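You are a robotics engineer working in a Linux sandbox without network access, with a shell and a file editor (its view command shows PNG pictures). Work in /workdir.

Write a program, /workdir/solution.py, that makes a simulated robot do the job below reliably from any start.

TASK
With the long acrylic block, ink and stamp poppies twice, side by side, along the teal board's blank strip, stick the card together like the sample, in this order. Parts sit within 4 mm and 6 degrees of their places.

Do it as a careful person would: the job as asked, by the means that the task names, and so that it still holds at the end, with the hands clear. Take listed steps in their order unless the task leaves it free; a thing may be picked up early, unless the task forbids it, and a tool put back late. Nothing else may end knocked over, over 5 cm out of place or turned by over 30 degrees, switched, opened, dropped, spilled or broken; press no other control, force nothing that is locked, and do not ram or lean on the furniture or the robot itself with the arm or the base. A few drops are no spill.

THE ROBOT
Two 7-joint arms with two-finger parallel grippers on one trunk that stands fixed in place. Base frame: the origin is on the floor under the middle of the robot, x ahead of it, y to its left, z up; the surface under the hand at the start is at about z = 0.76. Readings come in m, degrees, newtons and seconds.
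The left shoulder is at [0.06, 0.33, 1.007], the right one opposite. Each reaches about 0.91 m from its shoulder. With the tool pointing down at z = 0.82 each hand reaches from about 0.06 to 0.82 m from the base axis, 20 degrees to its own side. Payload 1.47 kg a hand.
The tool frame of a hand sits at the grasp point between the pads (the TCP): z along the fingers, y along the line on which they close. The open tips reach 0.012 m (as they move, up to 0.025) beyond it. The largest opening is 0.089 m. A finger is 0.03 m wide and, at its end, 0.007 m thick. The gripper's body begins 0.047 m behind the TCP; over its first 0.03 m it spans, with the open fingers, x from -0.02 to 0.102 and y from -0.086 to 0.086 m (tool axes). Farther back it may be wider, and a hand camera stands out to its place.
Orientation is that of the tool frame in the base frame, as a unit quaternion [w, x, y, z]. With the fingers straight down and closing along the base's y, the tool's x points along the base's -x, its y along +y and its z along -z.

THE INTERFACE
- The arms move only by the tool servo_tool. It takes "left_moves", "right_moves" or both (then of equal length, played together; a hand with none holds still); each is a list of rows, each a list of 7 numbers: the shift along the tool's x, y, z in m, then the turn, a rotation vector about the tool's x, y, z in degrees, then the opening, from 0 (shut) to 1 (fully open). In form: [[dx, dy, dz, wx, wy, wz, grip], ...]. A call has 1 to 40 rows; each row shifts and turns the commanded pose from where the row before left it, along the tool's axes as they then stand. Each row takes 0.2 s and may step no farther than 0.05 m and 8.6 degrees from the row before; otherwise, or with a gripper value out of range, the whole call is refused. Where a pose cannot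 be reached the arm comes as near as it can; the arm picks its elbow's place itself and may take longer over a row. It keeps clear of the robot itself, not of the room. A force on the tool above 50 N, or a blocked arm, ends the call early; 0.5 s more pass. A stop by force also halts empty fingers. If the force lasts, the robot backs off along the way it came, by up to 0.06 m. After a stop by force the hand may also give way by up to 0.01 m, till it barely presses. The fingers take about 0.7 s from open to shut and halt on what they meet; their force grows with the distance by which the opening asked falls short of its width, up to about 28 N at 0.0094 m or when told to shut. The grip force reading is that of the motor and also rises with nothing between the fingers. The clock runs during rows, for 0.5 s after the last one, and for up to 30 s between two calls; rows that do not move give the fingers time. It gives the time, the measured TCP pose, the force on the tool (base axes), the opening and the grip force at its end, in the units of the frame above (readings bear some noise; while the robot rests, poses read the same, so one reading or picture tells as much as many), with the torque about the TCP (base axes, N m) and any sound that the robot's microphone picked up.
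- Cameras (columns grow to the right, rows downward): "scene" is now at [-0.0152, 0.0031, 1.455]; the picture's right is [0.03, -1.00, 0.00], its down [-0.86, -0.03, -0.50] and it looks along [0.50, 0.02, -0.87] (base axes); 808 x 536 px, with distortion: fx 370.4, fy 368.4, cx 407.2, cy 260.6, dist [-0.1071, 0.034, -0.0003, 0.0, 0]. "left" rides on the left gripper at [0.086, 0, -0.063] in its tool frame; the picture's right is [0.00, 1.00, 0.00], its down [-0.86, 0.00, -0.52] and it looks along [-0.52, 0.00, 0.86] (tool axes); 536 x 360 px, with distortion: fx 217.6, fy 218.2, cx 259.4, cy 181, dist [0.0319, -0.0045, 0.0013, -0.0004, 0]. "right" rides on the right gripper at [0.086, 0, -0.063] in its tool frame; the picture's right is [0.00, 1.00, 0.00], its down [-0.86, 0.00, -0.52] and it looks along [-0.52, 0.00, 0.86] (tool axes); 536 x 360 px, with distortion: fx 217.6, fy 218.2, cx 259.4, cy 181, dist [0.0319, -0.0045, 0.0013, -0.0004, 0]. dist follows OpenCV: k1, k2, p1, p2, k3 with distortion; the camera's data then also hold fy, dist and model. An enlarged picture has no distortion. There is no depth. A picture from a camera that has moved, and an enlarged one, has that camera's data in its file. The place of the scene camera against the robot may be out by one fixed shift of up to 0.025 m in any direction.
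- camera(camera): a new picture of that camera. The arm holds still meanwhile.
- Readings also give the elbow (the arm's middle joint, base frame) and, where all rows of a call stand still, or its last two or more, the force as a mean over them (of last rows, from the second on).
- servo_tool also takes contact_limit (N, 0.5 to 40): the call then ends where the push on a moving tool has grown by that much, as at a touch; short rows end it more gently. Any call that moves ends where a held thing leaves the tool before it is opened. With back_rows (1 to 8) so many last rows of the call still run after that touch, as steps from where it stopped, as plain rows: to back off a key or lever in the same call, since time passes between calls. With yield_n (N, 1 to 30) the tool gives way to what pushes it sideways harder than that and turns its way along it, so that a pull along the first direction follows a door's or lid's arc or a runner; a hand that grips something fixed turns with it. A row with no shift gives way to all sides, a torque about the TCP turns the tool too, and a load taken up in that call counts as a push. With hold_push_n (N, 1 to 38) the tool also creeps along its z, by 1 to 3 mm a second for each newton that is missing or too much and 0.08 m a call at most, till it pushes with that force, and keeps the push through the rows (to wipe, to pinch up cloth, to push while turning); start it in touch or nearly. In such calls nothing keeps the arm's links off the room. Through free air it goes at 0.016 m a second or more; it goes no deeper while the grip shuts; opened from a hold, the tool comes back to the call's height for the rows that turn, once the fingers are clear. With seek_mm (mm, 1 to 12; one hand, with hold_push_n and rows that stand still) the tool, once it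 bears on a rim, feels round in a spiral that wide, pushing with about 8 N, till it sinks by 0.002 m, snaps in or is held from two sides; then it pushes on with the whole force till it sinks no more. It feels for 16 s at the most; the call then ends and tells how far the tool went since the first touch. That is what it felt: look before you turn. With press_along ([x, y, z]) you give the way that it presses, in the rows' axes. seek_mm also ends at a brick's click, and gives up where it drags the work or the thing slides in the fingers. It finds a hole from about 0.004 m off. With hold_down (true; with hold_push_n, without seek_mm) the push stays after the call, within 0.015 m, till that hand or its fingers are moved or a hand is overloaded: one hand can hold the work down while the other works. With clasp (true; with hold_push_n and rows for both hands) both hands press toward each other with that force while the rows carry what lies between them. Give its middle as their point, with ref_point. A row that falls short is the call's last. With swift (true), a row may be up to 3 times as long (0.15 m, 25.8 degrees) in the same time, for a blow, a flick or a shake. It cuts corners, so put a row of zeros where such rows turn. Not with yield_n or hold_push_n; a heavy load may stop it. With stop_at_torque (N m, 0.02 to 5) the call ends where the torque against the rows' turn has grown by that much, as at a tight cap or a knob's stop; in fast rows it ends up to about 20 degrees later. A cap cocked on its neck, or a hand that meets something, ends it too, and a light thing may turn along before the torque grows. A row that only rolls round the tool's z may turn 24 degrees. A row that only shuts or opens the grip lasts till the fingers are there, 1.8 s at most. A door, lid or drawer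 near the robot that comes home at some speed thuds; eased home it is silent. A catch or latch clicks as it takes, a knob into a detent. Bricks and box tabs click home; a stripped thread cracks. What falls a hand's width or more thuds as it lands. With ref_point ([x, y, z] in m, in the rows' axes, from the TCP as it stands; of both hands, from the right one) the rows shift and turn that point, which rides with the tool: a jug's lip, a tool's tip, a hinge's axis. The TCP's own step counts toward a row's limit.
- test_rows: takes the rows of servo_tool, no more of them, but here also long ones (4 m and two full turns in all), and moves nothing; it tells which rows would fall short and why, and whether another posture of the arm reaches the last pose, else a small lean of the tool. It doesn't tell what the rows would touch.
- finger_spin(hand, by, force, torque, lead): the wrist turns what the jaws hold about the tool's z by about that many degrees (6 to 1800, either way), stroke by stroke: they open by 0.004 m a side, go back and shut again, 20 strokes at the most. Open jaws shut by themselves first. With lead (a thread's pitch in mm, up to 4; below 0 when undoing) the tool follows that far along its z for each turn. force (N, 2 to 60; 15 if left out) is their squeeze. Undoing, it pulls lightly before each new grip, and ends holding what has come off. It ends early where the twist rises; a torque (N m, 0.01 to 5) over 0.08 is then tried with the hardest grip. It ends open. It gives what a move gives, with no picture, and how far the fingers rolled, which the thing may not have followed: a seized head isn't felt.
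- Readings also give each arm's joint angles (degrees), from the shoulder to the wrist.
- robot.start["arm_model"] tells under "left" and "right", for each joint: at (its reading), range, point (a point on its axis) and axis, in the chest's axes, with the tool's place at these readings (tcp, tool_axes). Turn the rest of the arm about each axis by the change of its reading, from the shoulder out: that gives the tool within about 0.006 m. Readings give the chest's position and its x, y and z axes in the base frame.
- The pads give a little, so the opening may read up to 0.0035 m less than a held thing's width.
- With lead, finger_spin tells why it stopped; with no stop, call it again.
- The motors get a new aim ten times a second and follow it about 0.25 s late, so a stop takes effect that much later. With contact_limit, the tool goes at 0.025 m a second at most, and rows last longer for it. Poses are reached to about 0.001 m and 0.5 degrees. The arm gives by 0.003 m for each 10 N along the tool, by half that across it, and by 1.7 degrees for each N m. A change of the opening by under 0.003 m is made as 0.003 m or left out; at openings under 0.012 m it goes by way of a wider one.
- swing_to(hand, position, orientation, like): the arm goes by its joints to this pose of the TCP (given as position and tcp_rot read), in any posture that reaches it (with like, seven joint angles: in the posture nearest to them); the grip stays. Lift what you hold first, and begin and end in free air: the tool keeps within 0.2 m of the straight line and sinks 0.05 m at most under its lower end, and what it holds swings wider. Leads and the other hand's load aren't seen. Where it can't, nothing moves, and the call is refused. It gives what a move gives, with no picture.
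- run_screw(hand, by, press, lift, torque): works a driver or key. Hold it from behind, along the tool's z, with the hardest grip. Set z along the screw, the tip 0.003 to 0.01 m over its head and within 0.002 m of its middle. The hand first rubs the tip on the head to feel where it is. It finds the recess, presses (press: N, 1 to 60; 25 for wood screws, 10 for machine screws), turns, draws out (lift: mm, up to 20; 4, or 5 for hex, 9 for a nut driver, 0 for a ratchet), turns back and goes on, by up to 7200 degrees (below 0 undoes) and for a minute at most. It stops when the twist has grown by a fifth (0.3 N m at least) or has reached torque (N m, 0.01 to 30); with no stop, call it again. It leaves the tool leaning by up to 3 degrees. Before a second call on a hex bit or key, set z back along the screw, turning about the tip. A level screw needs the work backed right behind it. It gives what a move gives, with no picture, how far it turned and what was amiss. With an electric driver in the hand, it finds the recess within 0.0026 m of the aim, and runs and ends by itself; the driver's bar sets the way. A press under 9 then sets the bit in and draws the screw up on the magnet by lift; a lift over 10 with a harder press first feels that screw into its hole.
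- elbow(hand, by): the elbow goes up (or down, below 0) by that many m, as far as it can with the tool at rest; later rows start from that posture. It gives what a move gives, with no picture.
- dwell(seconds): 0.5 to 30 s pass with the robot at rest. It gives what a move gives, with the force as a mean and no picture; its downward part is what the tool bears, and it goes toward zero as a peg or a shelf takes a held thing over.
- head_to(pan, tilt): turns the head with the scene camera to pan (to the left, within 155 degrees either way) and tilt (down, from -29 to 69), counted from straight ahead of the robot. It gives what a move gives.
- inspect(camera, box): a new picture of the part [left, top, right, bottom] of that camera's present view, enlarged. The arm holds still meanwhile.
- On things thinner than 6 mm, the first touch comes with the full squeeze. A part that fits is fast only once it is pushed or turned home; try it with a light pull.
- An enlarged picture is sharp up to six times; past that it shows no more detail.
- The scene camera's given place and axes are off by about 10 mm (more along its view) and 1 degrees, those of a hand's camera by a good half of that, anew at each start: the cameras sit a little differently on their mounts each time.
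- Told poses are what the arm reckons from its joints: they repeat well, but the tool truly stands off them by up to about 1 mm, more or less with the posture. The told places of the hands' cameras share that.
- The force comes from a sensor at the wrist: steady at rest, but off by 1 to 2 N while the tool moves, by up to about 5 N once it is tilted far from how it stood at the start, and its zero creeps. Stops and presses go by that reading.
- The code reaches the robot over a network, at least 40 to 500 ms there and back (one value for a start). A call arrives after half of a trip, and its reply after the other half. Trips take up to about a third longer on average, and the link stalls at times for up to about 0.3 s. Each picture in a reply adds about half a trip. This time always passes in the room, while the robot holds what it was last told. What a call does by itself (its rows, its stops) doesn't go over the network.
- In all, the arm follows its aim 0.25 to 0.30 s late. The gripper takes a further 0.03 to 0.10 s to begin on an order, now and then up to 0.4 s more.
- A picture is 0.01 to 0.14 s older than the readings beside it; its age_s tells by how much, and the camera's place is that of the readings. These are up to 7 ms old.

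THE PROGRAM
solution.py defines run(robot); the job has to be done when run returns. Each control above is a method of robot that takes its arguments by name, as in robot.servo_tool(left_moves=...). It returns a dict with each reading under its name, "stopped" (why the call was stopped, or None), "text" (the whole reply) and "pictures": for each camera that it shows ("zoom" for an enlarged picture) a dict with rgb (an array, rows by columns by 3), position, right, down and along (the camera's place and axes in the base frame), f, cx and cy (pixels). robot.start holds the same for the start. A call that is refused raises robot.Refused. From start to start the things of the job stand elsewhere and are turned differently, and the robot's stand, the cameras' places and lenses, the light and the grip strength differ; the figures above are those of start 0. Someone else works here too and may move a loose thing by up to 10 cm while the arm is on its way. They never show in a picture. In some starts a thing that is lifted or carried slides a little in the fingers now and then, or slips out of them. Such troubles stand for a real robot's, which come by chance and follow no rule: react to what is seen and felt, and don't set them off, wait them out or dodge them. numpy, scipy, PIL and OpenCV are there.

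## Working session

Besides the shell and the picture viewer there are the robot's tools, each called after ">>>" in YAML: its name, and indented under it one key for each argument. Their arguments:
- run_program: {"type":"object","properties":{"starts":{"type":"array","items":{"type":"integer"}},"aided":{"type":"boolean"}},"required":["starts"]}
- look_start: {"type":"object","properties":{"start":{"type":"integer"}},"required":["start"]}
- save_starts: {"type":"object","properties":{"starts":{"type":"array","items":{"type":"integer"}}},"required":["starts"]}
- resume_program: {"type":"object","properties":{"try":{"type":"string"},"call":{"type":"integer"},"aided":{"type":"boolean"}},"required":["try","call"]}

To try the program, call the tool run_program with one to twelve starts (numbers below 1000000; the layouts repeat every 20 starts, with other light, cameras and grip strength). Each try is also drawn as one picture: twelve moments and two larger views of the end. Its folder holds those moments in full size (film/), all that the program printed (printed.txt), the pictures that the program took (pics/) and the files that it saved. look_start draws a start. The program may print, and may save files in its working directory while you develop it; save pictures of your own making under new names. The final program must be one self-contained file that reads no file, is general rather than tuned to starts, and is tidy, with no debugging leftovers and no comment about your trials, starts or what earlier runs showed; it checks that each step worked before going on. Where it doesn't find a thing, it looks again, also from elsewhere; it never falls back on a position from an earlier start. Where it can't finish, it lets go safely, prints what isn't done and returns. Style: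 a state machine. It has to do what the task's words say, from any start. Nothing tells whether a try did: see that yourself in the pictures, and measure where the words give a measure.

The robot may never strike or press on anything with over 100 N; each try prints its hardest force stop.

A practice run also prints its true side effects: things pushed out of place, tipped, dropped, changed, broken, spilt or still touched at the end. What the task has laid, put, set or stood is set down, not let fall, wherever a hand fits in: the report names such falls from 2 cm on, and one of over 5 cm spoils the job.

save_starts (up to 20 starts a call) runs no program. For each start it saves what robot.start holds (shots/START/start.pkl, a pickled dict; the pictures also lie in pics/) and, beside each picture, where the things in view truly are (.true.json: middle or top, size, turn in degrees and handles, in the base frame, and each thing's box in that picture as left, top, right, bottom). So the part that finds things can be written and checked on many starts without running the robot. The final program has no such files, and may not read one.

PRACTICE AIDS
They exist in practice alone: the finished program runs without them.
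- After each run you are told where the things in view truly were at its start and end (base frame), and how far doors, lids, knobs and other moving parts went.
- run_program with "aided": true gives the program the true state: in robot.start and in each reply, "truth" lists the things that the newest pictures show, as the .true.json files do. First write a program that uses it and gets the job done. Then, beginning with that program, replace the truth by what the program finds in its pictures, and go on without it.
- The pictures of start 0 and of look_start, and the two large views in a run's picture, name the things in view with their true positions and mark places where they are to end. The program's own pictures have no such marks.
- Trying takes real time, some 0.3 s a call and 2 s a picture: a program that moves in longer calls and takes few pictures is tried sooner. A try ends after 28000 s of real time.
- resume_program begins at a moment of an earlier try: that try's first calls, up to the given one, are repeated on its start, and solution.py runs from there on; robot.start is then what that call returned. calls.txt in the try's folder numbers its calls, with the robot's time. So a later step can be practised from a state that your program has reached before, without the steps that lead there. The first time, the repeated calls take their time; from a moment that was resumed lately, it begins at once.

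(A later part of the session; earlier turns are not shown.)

```bash
cd /workdir; awk '/^FIND strip/{f=1} f' runs/012_start0/log.txt | cut -c1-200 | head -150
```

```text
FIND strip call 188 t 251.8 cpu 21
   pic 39 call 191
   see strip (285.3,-112.6,-0.0) q 0.94 near (285.7,-112.0,-0.0) base 778.8 card (-8.3,-172.2,0.0)
PICK strip call 191 t 258.6 cpu 22
   settle off [0.4, -0.0, -0.0] yaw 0.2 n 194 j7 -49.6
   touch False at [284.8, -112.2, 800.4] tip 780.8 low 800.5 F [0.0, 0.2, -0.1]
      true blank strip: (285, -112, 780, -90, 0)
   open 53.0 gap 57.2 gf 9.0 at [285.5, -112.4, 801.3] F [1.0, -0.3, 2.3]
      true blank strip: (285, -112, 789, -90, 0)
   pic 40 call 198
   see strip (283.1,-112.6,-0.0) q 0.94 near (284.8,-113.4,-0.0) base 787.8 card (-10.5,-172.3,0.0)
   see strip (282.8,-113.8,-0.0) q 0.89 near (284.8,-113.4,-0.0) base 786.3 card (-10.8,-173.5,0.0)
   held (-0.6,-1.9,89.8) hang 22.5 gap 57.2 gf 9.0
LAY strip call 198 t 266.3 cpu 22
   aim (13.5,0.0,0.0)
      true blank strip: (311, 60, 788, -90, 0)
      true blank strip: (309, 60, 788, -90, 0)
   pic 41 call 201
      true blank strip: (309, 59, 788, -90, 0)
   see strip (307.0,59.2,-0.0) q 0.94 near (307.0,59.9,-0.0) base 787.0 card (13.3,-0.5,0.0)
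   see strip (306.8,58.2,-0.0) q 0.89 near (307.0,59.9,-0.0) base 785.5 card (13.0,-1.5,0.0)
   held (0.1,-1.9,89.8) hang 22.5 gap 57.2 gf 8.5
      true blank strip: (308, 60, 781, -90, 0)
      true blank strip: (309, 61, 781, -90, 0)
   settle off [-0.0, 0.3, -0.2] yaw 0.0 n 203 j7 -26.7
      true blank strip: (310, 61, 774, -90, 0)
   touch True at [309.8, 60.2, 795.6] tip 773.2 low 792.1 F [0.3, 0.1, 0.6]
   open 62.0 gap 62.4 gf 0.1 at [309.6, 60.0, 795.3] F [0.1, -0.1, -0.1]
FIND strip call 206 t 277.7 cpu 23
   pic 42 call 208
   see strip (307.9,60.4,0.0) q 0.95 near (307.9,60.1,-0.0) base 772.6 card (14.2,0.8,0.1)
PRESS strip call 208 t 279.0 cpu 24
   open 0.0 gap 0.0 gf 18.1 at [307.3, 59.7, 830.5] F [0.0, -0.1, -0.2]
   settle off [0.2, -0.5, 0.2] yaw 0.2 n 213 j7 -26.7
      true blank strip: (309, 61, 774, -90, 0)
   touch True at [308.4, 60.6, 800.4] tip 775.1 low 797.3 F [0.1, 0.0, 0.1]
   press 6 [0.0,0.1,-0.3][-0.7,-2.2,9.8] [0.0,-0.2,-0.1][0.2,0.0,0.6]
      true blank strip: (309, 60, 774, -90, 0)
   settle off [0.0, 0.4, 0.0] yaw 0.2 n 226 j7 -23.6
   touch True at [322.2, 108.4, 800.4] tip 775.1 low 797.3 F [-0.1, -0.3, 0.5]
   press 6 [-0.1,0.2,-0.2][-0.7,-1.9,9.4] [0.0,0.3,0.0][0.2,0.2,0.8]
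   settle off [0.7, -0.1, -0.5] yaw 0.4 n 239 j7 -20.9
   touch True at [294.1, 108.5, 800.3] tip 775.0 low 797.3 F [-0.2, -0.1, 0.7]
   press 6 [0.1,0.1,-0.2][-0.5,-1.8,9.7] [0.1,-0.2,0.0][0.0,0.4,0.9]
   settle off [0.2, -0.5, 0.3] yaw -0.1 n 252 j7 -31.4
   touch True at [293.4, 12.0, 800.1] tip 774.8 low 797.3 F [0.0, 0.3, 0.7]
   press 7 [0.4,0.7,-0.2][-1.4,-2.9,11.0] [0.5,0.7,0.2][0.2,-0.2,0.8]
      true blank strip: (309, 61, 780, -90, 0)
      true cream card base: (295, 60, 778, -90, 0)
      true blank strip: (337, 62, 780, -89, 1)
      true cream card base: (323, 61, 777, -89, 1)
      true sample card easel: (405, 60, 831, -89, 0)
      true blank strip: (338, 62, 780, -89, 1)
      true cream card base: (324, 61, 778, -89, 1)
      true sample card easel: (406, 61, 831, -89, 0)
      true blank strip: (337, 62, 780, -89, 0)
      true cream card base: (323, 61, 778, -89, 0)
      true blank strip: (337, 61, 780, -89, 0)
      true cream card base: (322, 60, 778, -89, 0)
   settle off [-0.1, -0.4, -0.2] yaw 0.4 n 266 j7 -33.9
      true blank strip: (337, 61, 776, -89, 2)
      true cream card base: (323, 60, 774, -89, 2)
      true sample card easel: (407, 61, 831, -89, 0)
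   touch True at [322.0, 12.4, 802.3] tip 777.0 low 797.3 F [-0.1, -0.2, 0.9]
      true blank strip: (337, 60, 776, -89, 2)
      true cream card base: (323, 59, 774, -89, 2)
   press 7 [0.3,0.1,-0.4][-1.2,-2.3,10.6] [-0.1,-0.6,0.0][0.3,0.2,0.9]
      true blank strip: (337, 60, 780, -89, 0)
      true cream card base: (323, 59, 778, -89, 0)
FIND strip call 276 t 360.5 cpu 24
      true blank strip: (336, 60, 913, -89, 0)
      true cream card base: (322, 60, 911, -89, 0)
      true blank strip: (317, 104, 779, -81, 4)
      true cream card base: (303, 102, 777, -81, 4)
   pic 43 call 279
   see strip (327.0,37.7,9.7) q 0.58 near (307.9,60.4,0.0) base 772.6 card (33.2,-21.9,9.7)
   pic 44 call 282
   pic 45 call 285
   see strip None q 0.42 near (327.0,37.7,9.7) base 760.0
   see strip None q 0.45 near (327.0,37.7,9.7) base 760.0
   see strip (327.1,38.2,9.6) q 0.63 near (327.0,37.7,9.7) base 771.0 card (33.4,-21.4,9.7)
   see strip (327.0,37.4,9.7) q 0.62 near (327.0,37.7,9.7) base 771.0 card (33.3,-22.3,9.7)
   see strip (327.2,38.6,9.7) q 0.64 near (327.0,37.7,9.7) base 772.6 card (33.4,-21.1,9.7)
   see strip (326.9,38.0,9.4) q 0.62 near (327.0,37.7,9.7) base 772.6 card (33.2,-21.6,9.4)
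   see strip (327.3,39.0,9.8) q 0.64 near (327.0,37.7,9.7) base 775.0 card (33.6,-20.7,9.8)
   see strip (327.1,39.0,9.7) q 0.61 near (327.0,37.7,9.7) base 775.0 card (33.3,-20.7,9.7)
   see strip (327.4,39.8,9.7) q 0.59 near (327.0,37.7,9.7) base 778.8 card (33.7,-19.8,9.7)
   see strip None q 0.55 near (327.0,37.7,9.7) base 778.8
   see strip None q 0.54 near (327.0,37.7,9.7) base 781.2
   see strip None q 0.50 near (327.0,37.7,9.7) base 781.2
   pic 46 call 287
   see strip (327.3,39.3,10.0) q 0.58 near (327.1,39.0,9.7) base 775.0 card (33.5,-20.3,10.0)
NEXT strip call 287 t 378.3 cpu 30
FIND lower border call 287 t 378.3 cpu 30
   pic 47 call 290
   see lower border (363.1,-112.6,-0.0) q 0.98 near (363.7,-112.4,-0.0) base 778.8 card (69.4,-172.2,0.0)
PICK lower border call 290 t 383.1 cpu 31
   settle off [0.1, -0.2, -0.2] yaw -0.4 n 295 j7 -56.6
   touch False at [362.9, -127.5, 804.1] tip 778.1 low 804.0 F [-0.1, 0.0, -0.1]
      true red dotted border: (363, -112, 780, -90, 0)
      true red dotted border: (406, -112, 780, -90, 0)
      true teal layout board: (334, 60, 769, -90, 0)
      true cream card base: (302, 102, 777, -81, 4)
   open 6.0 gap 10.0 gf 18.0 at [362.7, -127.7, 804.5] F [0.3, -0.1, -0.2]
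      true red dotted border: (362, -111, 789, -90, 0)
   pic 48 call 299
   see lower border (359.9,-111.7,-1.0) q 0.91 near (362.6,-112.1,-0.0) base 787.5 card (66.3,-171.3,-0.9)
   see lower border (359.8,-112.4,-0.8) q 0.92 near (362.6,-112.1,-0.0) base 786.0 card (66.1,-172.0,-0.8)
   see lower border (359.5,-112.6,-1.1) q 0.89 near (362.6,-112.1,-0.0) base 784.5 card (65.9,-172.3,-1.1)
   held (-14.8,-2.5,89.6) hang 27.2 gap 10.0 gf 18.2
LAY lower border call 299 t 392.5 cpu 31
   aim (-20.5,0.0,0.0)
      true red dotted border: (362, -111, 790, -90, 0)
      true red dotted border: (311, 61, 790, -89, 0)
      true red dotted border: (275, 61, 791, -89, 0)
   pic 49 call 303
   see lower border (273.3,59.4,0.5) q 0.90 near (272.7,59.7,0.1) base 787.7 card (-20.5,-0.2,0.5)
   see lower border (272.9,59.7,0.3) q 0.89 near (272.7,59.7,0.1) base 786.2 card (-20.8,0.0,0.4)
   held (-14.6,-1.9,90.0) hang 27.2 gap 10.0 gf 18.4
      true red dotted border: (274, 61, 783, -90, 0)
      true red dotted border: (276, 61, 783, -90, 0)
      true red dotted border: (406, -112, 780, -90, 0)
      true red dotted border: (275, 60, 783, -90, 0)
   settle off [0.5, -0.5, -0.1] yaw -0.0 n 307 j7 -25.4
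      true blank strip: (317, 105, 780, -81, 4)
      true red dotted border: (275, 61, 778, -90, 1)
      true cream card base: (303, 103, 777, -81, 4)
   touch True at [275.2, 44.9, 801.5] tip 775.6 low 796.8 F [-0.3, -0.3, 0.5]
      true blank strip: (317, 105, 779, -81, 4)
      true red dotted border: (275, 61, 777, -90, 4)
   open 15.0 gap 15.2 gf 0.1 at [275.2, 45.0, 801.5] F [0.0, -0.3, -0.2]
FIND lower border call 311 t 407.8 cpu 32
   pic 50 call 313
   see lower border (273.5,59.1,0.2) q 0.94 near (273.3,59.5,-0.0) base 772.6 card (-20.2,-0.6,0.3)
PRESS lower border call 313 t 409.1 cpu 32
   open 0.0 gap 0.0 gf 21.2 at [273.1, 59.4, 830.6] F [0.0, -0.4, -0.2]
   settle off [-0.4, 0.3, 0.1] yaw 0.0 n 318 j7 -22.6
      true blank strip: (317, 106, 781, -81, 5)
      true red dotted border: (275, 61, 776, -90, 5)
      true cream card base: (303, 103, 777, -81, 5)
   touch True at [274.3, 60.1, 802.8] tip 777.5 low 797.3 F [-0.2, 0.1, 1.3]
      true blank strip: (317, 105, 781, -81, 5)
      true red dotted border: (275, 60, 776, -90, 5)
      true cream card base: (303, 102, 777, -81, 5)
   press 6 [-0.3,-0.6,-0.8][-2.3,-1.7,10.8] [-0.2,-1.3,-0.2][-0.2,-0.3,1.4]
      true red dotted border: (275, 60, 776, -90, 4)
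      true red dotted border: (406, -112, 780, -90, 0)
   settle off [-0.2, -0.0, 0.9] yaw 0.0 n 331 j7 -17.0
   touch True at [273.1, 109.3, 804.1] tip 778.8 low 797.3 F [0.1, 0.1, 0.8]
   press 5 [0.4,0.3,-1.1][-1.6,-2.4,9.9] [0.1,0.1,0.2][0.1,0.1,0.2]
```

```bash
cd /workdir; ls; ls dev dev/parts runs; wc -l dev/parts/*
```

```text
dev
pics
runs
shots
solution.py
start0
dev:
base.py
build.sh
cal_test.py
cam.py
collect.py
core0.py
ed.py
geo1.py
geo2.py
log.txt
mont.py
parts
pics.py
sol.py
stats.py
t2.py
t3.py
t4.py
t5.py
t6.py
t_vis.py
vis.py
wrap.py

dev/parts:
p1_geometry.py
p2_vision.py
p3_things.py
p4_hand.py
p5_job.py

runs:
002_start0
003_start0
004_start0
005_start0
006_start9
008_start22
008_start23
008_start28
008_start29
008_start31
008_start32
008_start37
008_start38
009_start29
010_start22
010_start23
010_start28
010_start32
010_start38
011_start0
012_start0
  113 dev/parts/p1_geometry.py
  231 dev/parts/p2_vision.py
  121 dev/parts/p3_things.py
  163 dev/parts/p4_hand.py
  498 dev/parts/p5_job.py
 1126 total
```

```bash
cd /workdir; cat dev/parts/p5_job.py
```

```text
# ---------------------------------------------------------------- the job

INK_FORCE, STAMP_FORCE, STICK_FORCE = 14.0, 20.0, 10.0
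BLOCK_CARRY_Z = 0.80     # heights of a carried thing's base: low, in case it slips out
PART_CARRY_Z = 0.7875
LANE = 18 * MM           # parts travel along this line of the card, clear of easel and stands
GAP = 1.3 * MM           # left between neighbours, so that none comes to lie on another's edge
SUPPORTS = (TABLE_Z, BOARD_Z, CARD_Z, CARD_Z + PAPER, STAND_Z, STAND_Z + PAPER)
MOST_PICKS, MOST_SETBACKS, MOST_STAMPINGS = 8, 8, 4


class State(Enum):
    SURVEY = auto()          # arms aside; find board, ink pad and block
    CALIBRATE = auto()       # each hand measures its camera and its height on the card
    FIND = auto()            # look at the thing in turn and decide what it needs
    PICK = auto()
    INK = auto()
    STAMP = auto()
    CHECK_PRINT = auto()
    PUT_BACK = auto()        # the block
    LAY = auto()             # a part
    PRESS = auto()
    NEXT = auto()
    RECOVER = auto()
    FINISH = auto()
    DONE = auto()


class Job:
    """Each state is the method of its name and returns the next state; a Setback leads to RECOVER."""

    def __init__(self, robot):
        self.robot = robot
        self.left, self.right = Hand(robot, 'left'), Hand(robot, 'right')
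        self.card_pattern = Pattern(pale, CARD_OUTLINE, 8 * MM, 0.5 * MM, least=0.45)
        self.block = self.pad = self.strip = self.block_home = None
        self.parts, self.to_do = [], []
        self.calibrated = False
        self.block_step = State.INK                  # what comes next with the block in hand
        self.prints = self.stampings = self.setbacks = 0
        self.flaws = []

    def run(self):
        state = State.SURVEY
        while state is not State.DONE:
            try:
                state = getattr(self, state.name.lower())()
            except (Setback, self.robot.Refused) as trouble:
                print(f'{state.name.lower()}: {trouble}')
                self.setbacks += 1
                if state is State.FINISH:
                    break
                state = State.RECOVER if self.setbacks <= MOST_SETBACKS else State.FINISH
        self.report()

    @property
    def thing(self):
        return self.to_do[0]

    # ------------------------------------------------------------ states

    def survey(self):
        for hand in (self.left, self.right):
            hand.park()
        card = self.find_board()
        self.left.card = self.right.card = card
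        self.parts = card_parts(card, self.left, self.right)
        self.strip = self.parts[0]
        beside_board = card * spot(150, -370)
        self.block = Thing('acrylic block', self.right, label_pattern(), BLOCK_OUTLINE, 360, beside_board,
                           TABLE_Z, LABEL_Z - TABLE_Z)
        self.pad = Thing('ink pad', self.right, Pattern(navy, FELT_OUTLINE, 5 * MM), FELT_OUTLINE, 180,
                         beside_board, TABLE_Z, 0.0125)
        self.to_do = [self.block] + self.parts
        for thing in (self.block, self.pad):
            self.search_with_head(thing)
        return State.CALIBRATE

    def calibrate(self):
        rough = self.right.card
        self.calibrate_hand(self.left)
        self.left.park()
        self.right.card = self.left.card
        self.calibrate_hand(self.right)
        for part in self.parts:
            part.pose = part.hand.card * part.stand
        for thing in (self.block, self.pad):
            thing.pose = self.right.card * rough.inverse() * thing.pose
        self.locate(self.pad)
        self.calibrated = True
        return State.FIND

    def find(self):
        thing = self.thing
        view = self.locate(thing)
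        if thing is self.block:
            self.block_home = self.block_home or thing.pose
            at_home = thing.pose.close_to(self.block_home, 0.035, 15) and thing.base == TABLE_Z
            return State.NEXT if self.prints == len(PRINT_PLACES) and at_home else State.PICK
        if thing is self.strip and thing.pattern.colour is white:
            thing.pattern = photo_pattern(view, thing.outline, thing.pose, thing.base + thing.face)
        if thing.pressed:
            if not self.in_place(thing, 4 * MM, 6):
                self.flaws.append(f'the {thing.name} is stuck off its place')
            return State.NEXT
        if self.in_place(thing, 2.5 * MM, 3.5):
            return State.PRESS
        hemmed_in = self.best_grip(thing)[1] < 0
        if (hemmed_in or thing.picks >= 4) and self.in_place(thing, 3.6 * MM, 5.5):
            return State.PRESS
        return State.PICK

    def pick(self):
        thing, hand = self.thing, self.thing.hand
        if thing.picks >= MOST_PICKS:
            return State.FINISH
        thing.picks += 1
        is_block = thing is self.block
        pose = self.best_grip(thing)[0]
        z = thing.base + (4 * MM if is_block else -0.7 * MM) + tip_reach(thing.width)
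        hand.fly(pose, z + 0.02, self.opening_for(thing))
        hand.settle(pose, z + (20 if is_block else 6) * MM)
        early = tip_reach(thing.width) - tip_reach(hand.opening)
        if hand.touch(z - (0 if is_block or thing.base == STAND_Z else early + MM)):
            if hand.position[2] + early > z + 2.2 * MM:
                raise Setback(f'the fingers landed on something at the {thing.name}')
            hand.shift((0, 0, early + 0.2 * MM))
        hand.set_opening(0 if is_block else thing.width - 4 * MM)
        if not hand.holding:
            raise Setback(f'the fingers missed the {thing.name}')
        thing.held, thing.hang = hand.pose.inverse() * thing.pose, hand.position[2] - thing.base
        if self.block_step is State.STAMP:
            self.block_step = State.INK
        hand.rise_to(self.carry_height(thing))
        self.watch(thing)
        return self.use_for(thing)

    def ink(self):
        self.locate(self.pad)
        felt = self.pad.pose.turned_towards(self.right.card.yaw, 180)
        for a in (2.5, -2.5):    # the felt is hardly larger than the stamp
            self.set_stamp_on(felt * spot(a, 0), FELT_Z)
            self.right.press(INK_FORCE, 0.5)
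        self.block_step = State.STAMP
        return self.use_for(self.block)

    def stamp(self):
        self.locate(self.strip)
        self.set_stamp_on(self.strip.pose * PRINT_PLACES[self.prints], self.strip.base + PAPER)
        self.block_step = State.CHECK_PRINT
        self.stampings += 1
        self.right.press(STAMP_FORCE, 1.5)
        return self.block_step

    def check_print(self):
        self.go_beside(self.pad)
        view = self.head_view(self.strip.pose, 0.12)
        strip, _ = self.strip.find_in(view, self.strip.pose, self.strip.base, 0.05, 10)
        if strip is None:
            raise Setback('the strip is out of sight')
        pattern, place = print_pattern(), strip * PRINT_PLACES[self.prints]
        found, quality = match(view, pattern, place, self.strip.base + PAPER, 12 * MM, 8)
        if quality >= pattern.least:
            if not found.close_to(place, 4 * MM, 6):
                self.flaws.append(f'print {self.prints + 1} is off its place')
            self.prints += 1
        elif self.stampings >= MOST_STAMPINGS:
            return State.FINISH
        self.block_step = State.INK if self.prints < len(PRINT_PLACES) else State.PUT_BACK
        return self.use_for(self.block)

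    def put_back(self):
        hand, block = self.right, self.block
        for a, b in ((0, 0), (30, 0), (-30, 0), (0, 30), (0, -30)):
            self.bring(block, self.block_home * spot(a, b), TABLE_Z + 0.02)
            if hand.touch(TABLE_Z + block.hang - 5 * MM) and hand.position[2] - block.hang < TABLE_Z + 4 * MM:
                self.release(block, TABLE_Z)
                return State.FIND
        raise Setback('there is no room for the block')

    def lay(self):
        part, hand = self.thing, self.thing.hand
        aim = self.aim_for(part)
        self.bring(part, aim, part.place_z + 7 * MM)
        if not hand.touch(part.place_z + part.hang - 3 * MM):
            raise Setback(f'the {part.name} met nothing at its place')
        self.release(part, part.place_z)
        return State.FIND

    def press(self):
        part, hand = self.thing, self.thing.hand
        z = part.base + (5 * MM if part.symmetry == 0 else PAPER) + tip_reach(0)
        hand.set_opening(0)
        for a, b in part.press_spots:
            pose = Pose(part.pose.at((a * MM, b * MM)), hand.card.yaw + 90 * hand.sign)
            hand.settle(pose, z + 6 * MM)
            if not hand.touch(z - 3 * MM):
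                raise Setback(f'the {part.name} was not felt')
            hand.press(STICK_FORCE, 1.5)
            hand.rise_to(z + 6 * MM)
        part.pressed = True
        return State.FIND

    def next(self):
        hand = self.to_do.pop(0).hand
        self.setbacks = 0
        if not self.to_do:
            return State.FINISH
        if self.thing.hand is not hand:
            hand.park()
        return State.FIND

    def recover(self):
        if not self.calibrated:
            return State.SURVEY
        thing, hand = self.thing, self.thing.hand
        if thing.held is not None:
            if hand.holding:
                hand.rise_to(self.carry_height(thing))
                return self.use_for(thing)
            thing.pose, thing.held = hand.pose * thing.held, None
        elif hand.holding:
            hand.set_opening(self.opening_for(thing))
        hand.rise_to(self.look_height(thing))
        self.search(thing)
        return State.FIND

    def finish(self):
        if self.to_do and self.thing.held is not None and self.thing.hand.holding:
            thing = self.thing
            if thing is self.block:
                thing.hand.move((self.hand_pose(thing, self.block_home), self.carry_height(thing)))
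            thing.hand.touch(TABLE_Z + thing.hang - 3 * MM)
            self.release(thing, thing.hand.position[2] - thing.hang)
        for hand in (self.left, self.right):
            hand.park()
        return State.DONE

    def report(self):
        undone = [f'print {number} is missing' for number in range(self.prints + 1, len(PRINT_PLACES) + 1)]
        if self.block in self.to_do and self.block.picks:
            undone.append('the block may not be back in its place')
        undone += [f'the {part.name} is not stuck on' for part in self.parts if not part.pressed]
        undone += self.flaws
        print('Not done: ' + '; '.join(undone) + '.' if undone else 'The card is stamped and stuck together.')

    # ------------------------------------------------------------ finding things

    def find_board(self):
        """The card's rough pose, from the teal board in the head's picture."""
        pattern = Pattern(teal, BOARD_OUTLINE, 24 * MM, 3 * MM, least=0.5)
        for pan, tilt in ((None, None), (0, 60), (20, 50), (-20, 50)):
            if pan is not None:
                self.robot.head_to(pan=pan, tilt=tilt)
            view = View(self.robot.camera(camera='scene')['pictures']['scene'])
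            card, quality = match(view, pattern, Pose((0.45, 0)), BOARD_Z, 0.35, 30)
            if quality >= pattern.least:
                return card
        raise Setback('the teal board is not in sight')

    def calibrate_hand(self, hand):
        """Feel the card's height, then fit the camera's mount to views of the card from three sides."""
        hand.fly(hand.card * spot(0, 0, 90 * hand.sign), 1.0, OPEN)
        card, quality = match(hand.look(), self.card_pattern, hand.card, CARD_Z, 0.08, 10)
        if quality < self.card_pattern.least:
            raise Setback('the card is not in sight')
        z = CARD_Z + tip_reach(0)
        hand.fly(card * spot(-10, 0, 90 * hand.sign), z + 0.025, 0)
        if not hand.touch(z - 0.02):
            raise Setback('the card was not felt')
        hand.level += hand.position[2] - z
        hand.follow()
        hand.rise_to(z + 0.02)
        sightings = []
        for turn, z in ((90, 0.85), (90, 0.935), (170, 0.935), (10, 0.935)):
            hand.fly(card * spot(-10, 0, turn * hand.sign), z, OPEN)
            view = View(hand.look().picture)
            pose, quality = match(view, self.card_pattern, card, CARD_Z, 0.05, 10)
            if quality >= self.card_pattern.least:
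                sightings.append((view, pose))
        fix, card, agreement = fit_camera(sightings) if len(sightings) >= 3 else (None, None, 0)
        if agreement < 0.6:
            raise Setback('the views of the card do not agree')
        hand.fix, hand.card = fix, card

    def head_view(self, pose, half):
        """An enlarged picture from the head of the square around a pose."""
        whole = View(self.robot.camera(camera='scene')['pictures']['scene'])
        corners = whole.project(lift(pose.xy + rectangle(2, 2) / MM * half, BOARD_Z))
        size = np.array(whole.clear.shape[::-1])
        low = np.clip(corners.min(axis=0), 0, size - 40)
        box = [int(value) for value in (*low, *np.clip(corners.max(axis=0), low + 40, size))]
        return View(self.robot.inspect(camera='scene', box=box)['pictures']['zoom'])

    def look_for(self, thing):
        """A view from the thing's hand, without what could be mistaken for the thing or hides it."""
        hand = thing.hand
        view = self.hide_lookalikes(hand.look(), thing)
        if thing is not self.block and self.block.held is not None:
            base = hand.position[2] - self.block.hang
            view.hide(prism((hand.pose * self.block.held).at(1.05 * BLOCK_OUTLINE), base, base + 0.02))
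        return view

    def hide_lookalikes(self, view, thing):
        if thing.place is not None:
            for part in self.parts:
                if part is not thing and part.pattern.colour is thing.pattern.colour:
                    outline = self.seen_by(thing.hand, part).at(part.outline)
                    view.hide(prism(outline, part.base, part.base + part.face))
        return view

    def locate(self, thing):
        """Bring a thing's pose up to date from close by; returns the view that shows it."""
        for _ in range(4):
            if self.block.held is not None:
                self.go_beside(thing)
            else:
                thing.hand.fly(self.best_grip(thing)[0], self.look_height(thing), self.opening_for(thing))
            view = self.look_for(thing)
            pose, _ = thing.find_in(view, thing.pose, thing.base, 0.03, 12)
            if pose is None:
                self.search(thing)
                continue
            as_expected = pose.close_to(thing.pose, 6 * MM, 8)
            thing.pose = pose
            if as_expected:
                return view
            self.measure_base(thing)
        raise Setback(f'the {thing.name} is not seen clearly')

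    def search(self, thing):
        """Look for a thing from above, from several sides, and at last with the head."""
        hand, last = thing.hand, thing.pose
        yaw = hand.yaw if self.block.held is not None else hand.card.yaw + 90 * hand.sign
        supports = (TABLE_Z,) if thing is self.pad else (TABLE_Z, CARD_Z, STAND_Z)
        for a, back in ((0, 0.03), (0.04, 0.11), (0.04, -0.06)):
            hand.fly(Pose(last.xy + (a, 0), yaw) * Pose((-back, 0)), TRAVEL_Z)
            if self.spot_in(self.look_for(thing), thing, last, 0.13, supports):
                break
        else:
            hand.park()
            self.search_with_head(thing)
        self.measure_base(thing)

    def search_with_head(self, thing):
        for x, y in ((0, 0), (0.2, 0), (0, -0.25), (0, 0.25), (0.2, -0.25), (0.2, 0.25)):
            middle = Pose(thing.pose.xy + (x, y), thing.pose.yaw)
            view = self.hide_lookalikes(self.head_view(middle, 0.2), thing)
            if self.spot_in(view, thing, middle, 0.2, (thing.base,)):
                return
        raise Setback(f'the {thing.name} is nowhere in sight')

    def spot_in(self, view, thing, middle, reach, supports):
        """Search a wide area of a view, at any turn; True if the thing is there."""
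        view.hide(prism(thing.hand.card.at(EASEL_OUTLINE), BOARD_Z, EASEL_Z))
        finds = [(*thing.find_in(view, middle, base, reach, 180), base) for base in supports]
        pose, _, base = max(finds, key=lambda find: find[1])
        if pose is not None:
            thing.pose, thing.base = pose, base
        return pose is not None

    def measure_base(self, thing):
        """Find what a thing lies on: at its true height, views from two sides agree on its place."""
        if thing is self.pad:
            return
        hand, views = thing.hand, []
        for side in (1, -1):
            if self.block.held is not None:
                self.go_beside(thing, 20 * MM * (side - 1))
            else:
                grip = self.best_grip(thing)[0]
                hand.fly(grip * spot(-20, 0) if side < 0 else grip * spot(20, 0), thing.base + 0.12)
            views.append(self.look_for(thing))
        finds = []
        for base in SUPPORTS:
            (first, quality), (second, other) = (thing.find_in(view, thing.pose, base, 0.03, 12) for view in views)
            if first and second:
                finds.append((first.distance(second) / MM - 5 * (quality + other), base, second))
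        if finds:
            _, thing.base, thing.pose = min(finds, key=lambda find: find[0])

    def watch(self, thing):
        """Check that a carried thing is still in the fingers, and see how it sits there now."""
        hand = thing.hand
        if not hand.holding:
            raise Setback(f'the {thing.name} slipped out')
        view, near, base = self.look_for(thing), hand.pose * thing.held, hand.position[2] - thing.hang
        pose, quality = thing.find_in(view, near, base, 0.016, 12)
        sunk = 0
        if thing.symmetry >= 180:    # on a long thing, its size in the picture tells how far it has slid out
            for trial in np.arange(1.5, 13 if thing is self.block else 4, 1.5) * MM:
                other, other_quality = thing.find_in(view, near, base - trial, 0.016, 12)
                if other_quality > quality + 0.005:
                    pose, quality, sunk = other, other_quality, trial
                elif pose is not None:
                    break
        if pose is not None:
            thing.held, thing.hang = hand.pose.inverse() * pose, thing.hang + sunk

    # ------------------------------------------------------------ planning

    def use_for(self, thing):
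        """The state that goes on with a thing in the hand."""
        if thing is not self.block:
            return State.LAY
        barely_held = thing.hang - tip_reach(thing.width) > 12 * MM
        return State.PUT_BACK if barely_held else self.block_step

    def seen_by(self, hand, part):
        return hand.card * part.hand.card.inverse() * part.pose

    def in_place(self, part, distance, degrees):
        place = part.hand.card * part.place
        return part.pose.close_to(place, distance, degrees if part.symmetry else 180, part.symmetry or 360)

    def opening_for(self, thing):
        return OPEN if thing is self.block else thing.width + 12 * MM

    def look_height(self, thing):
        return max(thing.base, BOARD_Z) + 0.058

    def carry_height(self, thing):
        return thing.hang + max(BLOCK_CARRY_Z if thing is self.block else PART_CARRY_Z, thing.base + 8 * MM)

    def best_grip(self, thing):
        """The hand's pose for taking a thing, and the room that its fingers have there."""
        hand = thing.hand
        others = [part for part in self.parts if part is not thing]
        in_the_way = [self.seen_by(hand, part).at(part.outline) for part in others
                      if part.base + part.face > thing.base + MM]
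        if thing.base < STAND_Z:
            in_the_way += [(hand.card * part.stand).at(0.6 * part.outline) for part in self.parts]
        across = (thing.width / 2 + 8 * MM) / MM
        choices = []
        for grip in thing.grips():
            pose = thing.pose * grip
            if not 35 <= hand.sign * pose.turned_towards(162 * hand.sign, 360).yaw <= 290:
                pose = pose * Pose(yaw=180)
            pose = pose.turned_towards(162 * hand.sign, 360)
            room = min(clearance(pose.at(rectangle(22, 10, (0, side * across))), in_the_way) for side in (1, -1))
            from_easel = clearance(pose.at(CAMERA_OUTLINE), [hand.card.at(EASEL_OUTLINE)])
            merit = (min(room, MM) + 3 * min(from_easel, 6 * MM)
                     - 0.02 * np.linalg.norm(grip.xy) - 0.002 * MM * abs(pose.yaw - 90 * hand.sign))
            choices.append((merit, pose, room))
        return max(choices, key=lambda choice: choice[0])[1:]

    def aim_for(self, part):
        """The part's place, eased away from the neighbours that are stuck already."""
        hand = part.hand
        place = hand.card * part.place
        if part.beneath:
            return Pose((place.xy + part.beneath.pose.xy) / 2, place.yaw)
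        neighbours = [self.seen_by(hand, other).at(other.outline) for other in self.parts if other.pressed]
        poses = [place * spot(a, 0) for a in sorted(np.arange(-2, 2.1, 0.25), key=abs)]
        return max(poses, key=lambda pose: min(clearance(pose.at(part.outline), neighbours), GAP))

    def hand_pose(self, thing, pose):
        """Where the hand has to be for the thing in it to have this pose."""
        return (pose * thing.held.inverse()).turned_towards(162 * thing.hand.sign, 360)

    # ------------------------------------------------------------ handling

    def go_beside(self, thing, farther=0.0):
        """With the block in hand, go where the camera sees past it to a thing."""
        hand = self.right
        over = self.hand_pose(self.block, Pose(thing.pose.xy, hand.card.yaw))
        aside = (0.09 if thing is self.pad else 0.07) + farther
        hand.rise_to(self.carry_height(self.block))
        hand.move((Pose(over.at((5 * MM, 0)) + rot2(hand.card.yaw) @ (aside, 0), over.yaw),
                   self.carry_height(self.block)))

    def bring(self, thing, pose, base):
        """Carry a thing low over a pose, check how it sits in the fingers, and lower it to base."""
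        hand, z = thing.hand, self.carry_height(thing)
        hand.rise_to(z)
        goal = self.hand_pose(thing, pose)
        here, there = hand.card.inverse() * hand.pose, hand.card.inverse() * goal
        if thing is not self.block and abs(here.xy[1] - there.xy[1]) > 0.03:
            hand.move(*((hand.card * Pose((LANE, end.xy[1]), end.yaw), z) for end in (here, there)))
        hand.move((goal, z))
        self.watch(thing)
        hand.settle(self.hand_pose(thing, pose), base + thing.hang)

    def set_stamp_on(self, pose, level):
        """Lower the stamp straight down until it touches what lies at this pose and level."""
        self.bring(self.block, pose, level + 6 * MM)
        if not self.right.touch(level + self.block.hang - 4 * MM):
            raise Setback('the stamp met nothing')

    def release(self, thing, base):
        hand = thing.hand
        thing.pose, thing.base, thing.held = hand.pose * thing.held, base, None
        hand.set_opening(OPEN if thing is self.block else thing.width + 5 * MM)
        hand.rise_to(self.look_height(thing))


def run(robot):
    Job(robot).run()
```

```bash
cd /workdir; cat dev/parts/p4_hand.py; cat dev/parts/p3_things.py
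```

```text
# ---------------------------------------------------------------- the hands

OPEN = 0.0888
GOOD_POSTURE = [25, -45, -50, 125, -35, 90, -110]
CAMERA_OUTLINE = rectangle(40, 50, (-82, 0))         # in the hand's frame


class Setback(Exception):
    """A step did not work out; the job recovers and tries it again."""


def tip_reach(opening):
    """How far the fingertips stand beyond the TCP: they swing on links 55 mm long."""
    return 0.055 * np.sqrt(1 - (0.6448 - (OPEN - opening) / 0.11) ** 2) - 0.029


def downward(yaw):
    return Rotation.from_euler('yz', (180, yaw), degrees=True)


class Hand:
    """An arm with its fingers pointing down. In the hand's flat frame they close along
    the second axis, and the camera rides on the negative side of the first."""

    def __init__(self, robot, side):
        self.robot, self.side = robot, side
        self.sign = 1 if side == 'left' else -1
        self.reading = robot.start
        self.fix, self.level = np.zeros(6), 0.0      # corrections of its camera and its heights
        self.card = None                             # the card's pose as this hand sees it
        self.tare = np.zeros(3)
        self.opening, self.yaw = float(self.read('finger_gap')), 0.0
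        self.follow()

    def read(self, name):
        return np.array(self.reading[f'{self.side}_{name}'], float)

    @property
    def position(self):
        return self.read('position') - (0, 0, self.level)

    @property
    def rotation(self):
        return Rotation.from_quat(np.roll(self.read('tcp_rot'), -1))

    @property
    def pose(self):
        x, y, _ = self.rotation.apply((-1, 0, 0))
        return Pose(self.position[:2], np.degrees(np.arctan2(y, x))).turned_towards(self.yaw, 360)

    @property
    def holding(self):
        return self.read('grasp_force') > 3 and self.read('finger_gap') > max(self.opening, 4 * MM)

    def follow(self):
        """Take the measured pose as the commanded one, as the robot does after a stop."""
        self.aim, self.axes, self.yaw = self.position, self.rotation, self.pose.yaw

    def row_to(self, aim, axes):
        back = self.axes.inv()
        row = [*back.apply(aim - self.aim), *(back * axes).as_rotvec(degrees=True), min(self.opening / OPEN, 1.0)]
        self.aim, self.axes = aim, axes
        return [float(value) for value in row]

    def send(self, rows, **options):
        """Play rows; True if they ended at a touch that was asked for."""
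        self.reading = self.robot.servo_tool(**{f'{self.side}_moves': rows}, **options)
        stopped = self.reading['stopped']
        if not stopped and np.linalg.norm(self.position - self.aim) < 0.015:
            return False
        self.follow()
        if stopped and 'contact_limit' in options and 'left the tool' not in stopped:
            return True
        raise Setback(stopped or f'the {self.side} arm fell short')

    def move(self, *waypoints, step=0.03):
        """Go in straight lines through (pose, height) waypoints."""
        path = [np.r_[self.aim, self.yaw]]
        for pose, z in waypoints:
            goal = np.r_[pose.xy, z, pose.yaw]
            change = goal - path[-1]
            count = np.ceil(max(np.linalg.norm(change[:3]) / step, abs(change[3]) / 7, 1))
            path += list(np.linspace(path[-1], goal, int(count) + 1)[1:])
        for first in range(1, len(path), 24):
            stretch = path[first:first + 24]
            self.yaw = stretch[-1][3]
            self.send([self.row_to(point[:3], downward(point[3])) for point in stretch])

    def shift(self, by, **options):
        """Move without turning."""
        count = int(max(1, np.ceil(np.linalg.norm(by) / 0.03)))
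        return self.send([self.row_to(self.aim + np.asarray(by) / count, self.axes) for _ in range(count)], **options)

    def rise_to(self, z):
        if self.aim[2] < z - MM:
            self.shift((0, 0, z - self.aim[2]))

    def set_opening(self, opening):
        self.opening = min(opening, OPEN)
        self.shift((0, 0, 0))

    def fly(self, pose, z, opening=None):
        """Go to a pose over the top of everything, unless it is close by."""
        cruise = max(z, self.aim[2], 0 if self.pose.close_to(pose, 0.02, 20) else TRAVEL_Z)
        self.rise_to(cruise)
        self.opening = self.opening if opening is None else min(opening, OPEN)
        self.move((pose, cruise), (pose, z), step=0.04)

    def settle(self, pose, z):
        """Go to a pose and make up for what the joints lag behind."""
        for _ in range(4):
            self.move((pose, z))
            lag, twist = self.position - self.aim, (self.rotation * self.axes.inv()).as_rotvec()
            if np.abs(lag).max() < 0.4 * MM and np.degrees(np.abs(twist).max()) < 0.3:
                return
            self.aim, self.axes = self.aim + 0.7 * lag, Rotation.from_rotvec(0.7 * twist) * self.axes

    def touch(self, lowest):
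        """Sink gently to the height lowest; True if the hand met something on the way."""
        self.tare = self.read('force')
        for _ in range(3):
            if not self.shift((0, 0, lowest - self.aim[2]), contact_limit=2.0):
                return False
            if self.read('force')[2] - self.tare[2] > 0.25:
                break
        return True

    def press(self, force, seconds):
        """From a touch, push down without dragging what lies beneath, then ease off the same way."""
        start = self.aim
        for _ in range(10):
            felt = self.read('force') - self.tare
            if felt[2] > 0.92 * force:
                break
            self.shift(MM * np.r_[0.12 * felt[:2], -0.3 * min(force - felt[2], 5)])
        else:
            raise Setback('nothing bore the push')
        self.reading = self.robot.dwell(seconds=seconds)
        self.send([self.row_to(self.aim + (start - self.aim) / left, self.axes) for left in (3, 2, 1)])

    def park(self):
        """Lift the hand and swing it aside, into a posture that suits the whole job."""
        self.rise_to(1.08)
        position, yaw = np.array([0.35, 0.5 * self.sign, 1.08]), 90.0 * self.sign
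        self.reading = self.robot.swing_to(hand=self.side, position=position.tolist(), like=GOOD_POSTURE,
                                           orientation=np.roll(downward(yaw).as_quat(), 1).tolist())
        self.yaw = yaw
        self.follow()

    def look(self):
        """A view from this hand's camera, without its fingers."""
        picture = self.robot.camera(camera=self.side)['pictures'][self.side]
        view = View({**picture, 'position': np.subtract(picture['position'], (0, 0, self.level))}, self.fix)
        gap = self.read('finger_gap')
        tip = tip_reach(gap)
        finger = np.array([(x, y, z) for half, thick, z in ((0.014, 0.009, tip), (0.018, 0.016, tip - 0.03),
                                                            (0.02, 0.03, -0.06))
                           for x in (-half, half) for y in (gap / 2, gap / 2 + thick)])
        for side in (1, -1):
            view.hide(self.position + self.rotation.apply(finger * (1, side, 1)))
        return view


# ---------------------------------------------------------------- the things of the job

CARD_OUTLINE = rectangle(108, 139.7)
BOARD_OUTLINE = rectangle(210, 510, (40, 0))         # in the card's frame, like the easel
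EASEL_OUTLINE = rectangle(72, 152, (109, 0))
BLOCK_OUTLINE = rectangle(59, 148)
STRIP_OUTLINE = rectangle(57, 140)
BORDER_OUTLINE = rectangle(10, 140)
BANNER_OUTLINE = np.array([(-10, -32), (0, -27), (10, -32), (10, 32), (0, 27), (-10, 32)]) * MM
POPPY_OUTLINE = np.vstack([circle(6.6, rot2(turn) @ (6.7, 0), turn + np.linspace(-72, 72, 9))
                           for turn in range(0, 360, 72)])
CENTRE_OUTLINE = circle(6)
LABEL_OUTLINE = np.array([(-25, -35), (-16.5, -37.2), (1.5, -38), (17.7, -27.4), (24.7, -9.2),
                          (24.5, 11.3), (18, 26), (2.5, 38), (-25, 35.3)]) * MM
FELT_OUTLINE = rectangle(47, 75)

# The stamp's picture is a line of grass under flowers, given as (a, b, radius).
# The upper flowers are drawn differently on the stamp's label.
GRASS_OUTLINE = rectangle(2, 67, (-22.3, 0))
LOW_FLOWERS = [(-12.1, 24, 3.8), (-11.8, 7.5, 3.8), (-11.8, -6.7, 3.8), (-12, -23.5, 3.8), (-0.4, 30.3, 5.3),
               (-2.8, 15.1, 5), (1.9, 0.2, 6), (-2.7, -14.4, 5), (-0.2, -29.6, 5.3)]
PRINT_FLOWERS = LOW_FLOWERS + [(11, 21.3, 5.8), (16.6, 7.7, 6.2), (16.6, -6.7, 6.2), (11, -20.7, 6.2)]
LABEL_FLOWERS = LOW_FLOWERS + [(11.5, 14.3, 6.5), (16.5, -4, 5.5), (15.7, -17.7, 5), (10.8, -26.7, 4.5)]
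PRINT_PLACES = [spot(0, 33.5), spot(0, -33.5)]       # in the strip's frame


def draw_poppies(pattern, flowers, paper, ink):
    for a, b, radius in flowers:
        for size, value in ((radius + 0.3, ink), (radius - 0.3, paper), (0.4 * radius, ink)):
            pattern.paint(circle(size, (a, b)), value)
    pattern.paint(GRASS_OUTLINE, (paper + ink) / 2)
    return pattern


def label_pattern():
    pattern = Pattern(brightness, LABEL_OUTLINE, 3 * MM, 0.3 * MM, blur=1 * MM, least=0.45)
    pattern.weights, pattern.values = np.maximum(pattern.weights, pattern.inside), 0.3 + 0.7 * pattern.inside
    return draw_poppies(pattern, LABEL_FLOWERS, 1.0, -1.0)


def print_pattern():
    pattern = Pattern(inked, rectangle(48, 66), 3 * MM, 0.3 * MM, blur=0.8 * MM, least=0.4)
    pattern.weights, pattern.values = pattern.inside, np.zeros_like(pattern.values)
    return draw_poppies(pattern, PRINT_FLOWERS, 0.0, 1.0)


def photo_pattern(view, outline, pose, z):
    """The ink marks within an outline, just as they look in this view."""
    pattern = Pattern(inked, 0.95 * outline, 4 * MM, blur=0.7 * MM, least=0.55)
    pattern.values, clear = view.plan(inked, pose, z, pattern.half, pattern.cell)
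    pattern.weights = pattern.inside * clear
    return pattern


@dataclass(eq=False)
class Thing:
    """Something flat that a hand has to find."""
    name: str
    hand: 'Hand'
    pattern: Pattern
    outline: np.ndarray
    symmetry: int                # it looks the same again after this turn; 0 if it is round
    pose: Pose                   # where it was last seen or is expected
    base: float                  # the height that it rests at
    face: float = PAPER          # how far above its base the pattern lies
    place: Pose = None           # where the sample has it, in the card's frame
    beneath: 'Thing' = None      # the part that it goes on, if not on the card itself
    press_spots: tuple = ((0, 0),)
    slack: int = 0               # how far from its middle it may be gripped, in mm along b
    stand: Pose = None           # where it lay ready, in the card's frame
    held: Pose = None            # while in the fingers: its pose in the hand's frame ...
    hang: float = 0.0            # ... and how far its base hangs under the TCP
    pressed: bool = False
    picks: int = 0

    @property
    def width(self):
        return np.ptp(self.outline[:, 0])

    @property
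    def place_z(self):
        return CARD_Z + (PAPER if self.beneath else 0)

    def find_in(self, view, near, base, reach, turn):
        """Its pose in a view, if it lies within reach and turn of near, and the quality of the match."""
        pose, quality = match(view, self.pattern, near, base + self.face, reach, min(turn, self.symmetry / 2))
        if quality < self.pattern.least:
            return None, quality
        return pose.turned_towards(near.yaw, self.symmetry or 360), quality

    def grips(self):
        """Poses of the hand, in this thing's frame, from which the fingers close across its width."""
        yaw = 90 * self.hand.sign
        if self.symmetry >= 180:
            return [spot(0, b, yaw) for b in range(-self.slack, self.slack + 1, 5)]
        middle = Pose(((self.outline[:, 0].max() + self.outline[:, 0].min()) / 2, 0), yaw)
        return [Pose(yaw=turn) * middle for turn in range(0, 150, self.symmetry or 45)]


def card_parts(card, left, right):
    """The parts in the order of assembly: where they lie ready, and where the sample has them."""
    def part(name, hand, colour, outline, symmetry, stand, place, **details):
        return Thing(name, hand, Pattern(colour, outline, 3 * MM), outline, symmetry, card * stand, STAND_Z,
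                     place=place, stand=stand, **details)

    border = dict(press_spots=((0, 0), (0, 50), (0, -50)), slack=60)
    poppies = [part('orange poppy', left, orange, POPPY_OUTLINE, 72, spot(48, 126), spot(-40, -52)),
               part('red poppy', left, red, POPPY_OUTLINE, 72, spot(48, 198), spot(-40, -21))]
    return [
        part('strip', right, white, STRIP_OUTLINE, 180, spot(-8, -172), spot(13.5, 0),
             press_spots=((0, 0), (14, 48), (-14, 48), (-14, -48), (14, -48)), slack=40),
        part('lower border', right, red, BORDER_OUTLINE, 180, spot(70, -172), spot(-20.5, 0), **border),
        part('upper border', right, red, BORDER_OUTLINE, 180, spot(112, -172), spot(47.5, 0), **border),
        *poppies,
        part('banner', left, green, BANNER_OUTLINE, 180, spot(108, 160), spot(-40, 32),
             press_spots=((0, 0), (0, 16), (0, -16)), slack=25),
        *(part(f"{poppy.name}'s centre", left, black, CENTRE_OUTLINE, 0, spot(-64, 0) * poppy.stand, poppy.place,
               beneath=poppy) for poppy in poppies),
    ]
```

```bash
cd /workdir; ls runs/012_start0 runs/012_start0/* | head -120; grep -n "PRESS" runs/012_start0/log.txt | head
```

```text
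runs/012_start0/cal.pkl
runs/012_start0/calls.txt
runs/012_start0/film.png
runs/012_start0/log.txt
runs/012_start0/printed.txt
runs/012_start0/solution.py

runs/012_start0:
cal.pkl
calls.txt
film
film.png
log.txt
pics
printed.txt
solution.py

runs/012_start0/film:
00_0s.png
01_20s.png
02_60s.png
03_100s.png
04_143s.png
05_193s.png
06_234s.png
07_322s.png
08_442s.png
09_547s.png
10_645s.png
11_727s.png

runs/012_start0/pics:
000_left.json
000_left.png
000_right.json
000_right.png
000_scene.json
000_scene.png
006_scene.json
006_scene.png
007_scene.json
007_scene.png
008_zoom.json
008_zoom.png
009_scene.json
009_scene.png
010_zoom.json
010_zoom.png
012_left.json
012_left.png
020_left.json
020_left.png
024_left.json
024_left.png
028_left.json
028_left.png
032_left.json
032_left.png
037_right.json
037_right.png
044_right.json
044_right.png
048_right.json
048_right.png
052_right.json
052_right.png
056_right.json
056_right.png
060_right.json
060_right.png
063_right.json
063_right.png
067_right.json
067_right.png
071_right.json
071_right.png
074_right.json
074_right.png
077_right.json
077_right.png
087_right.json
087_right.png
090_right.json
090_right.png
092_right.json
092_right.png
108_right.json
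108_right.png
125_right.json
125_right.png
128_right.json
128_right.png
145_scene.json
145_scene.png
146_zoom.json
146_zoom.png
148_right.json
148_right.png
150_right.json
150_right.png
167_right.json
167_right.png
184_right.json
184_right.png
187_right.json
187_right.png
203_scene.json
203_scene.png
204_zoom.json
204_zoom.png
206_right.json
206_right.png
218_right.json
218_right.png
221_right.json
221_right.png
229_right.json
229_right.png
232_right.json
232_right.png
236:PRESS strip call 208 t 279.0 cpu 24
339:PRESS lower border call 313 t 409.1 cpu 32
```

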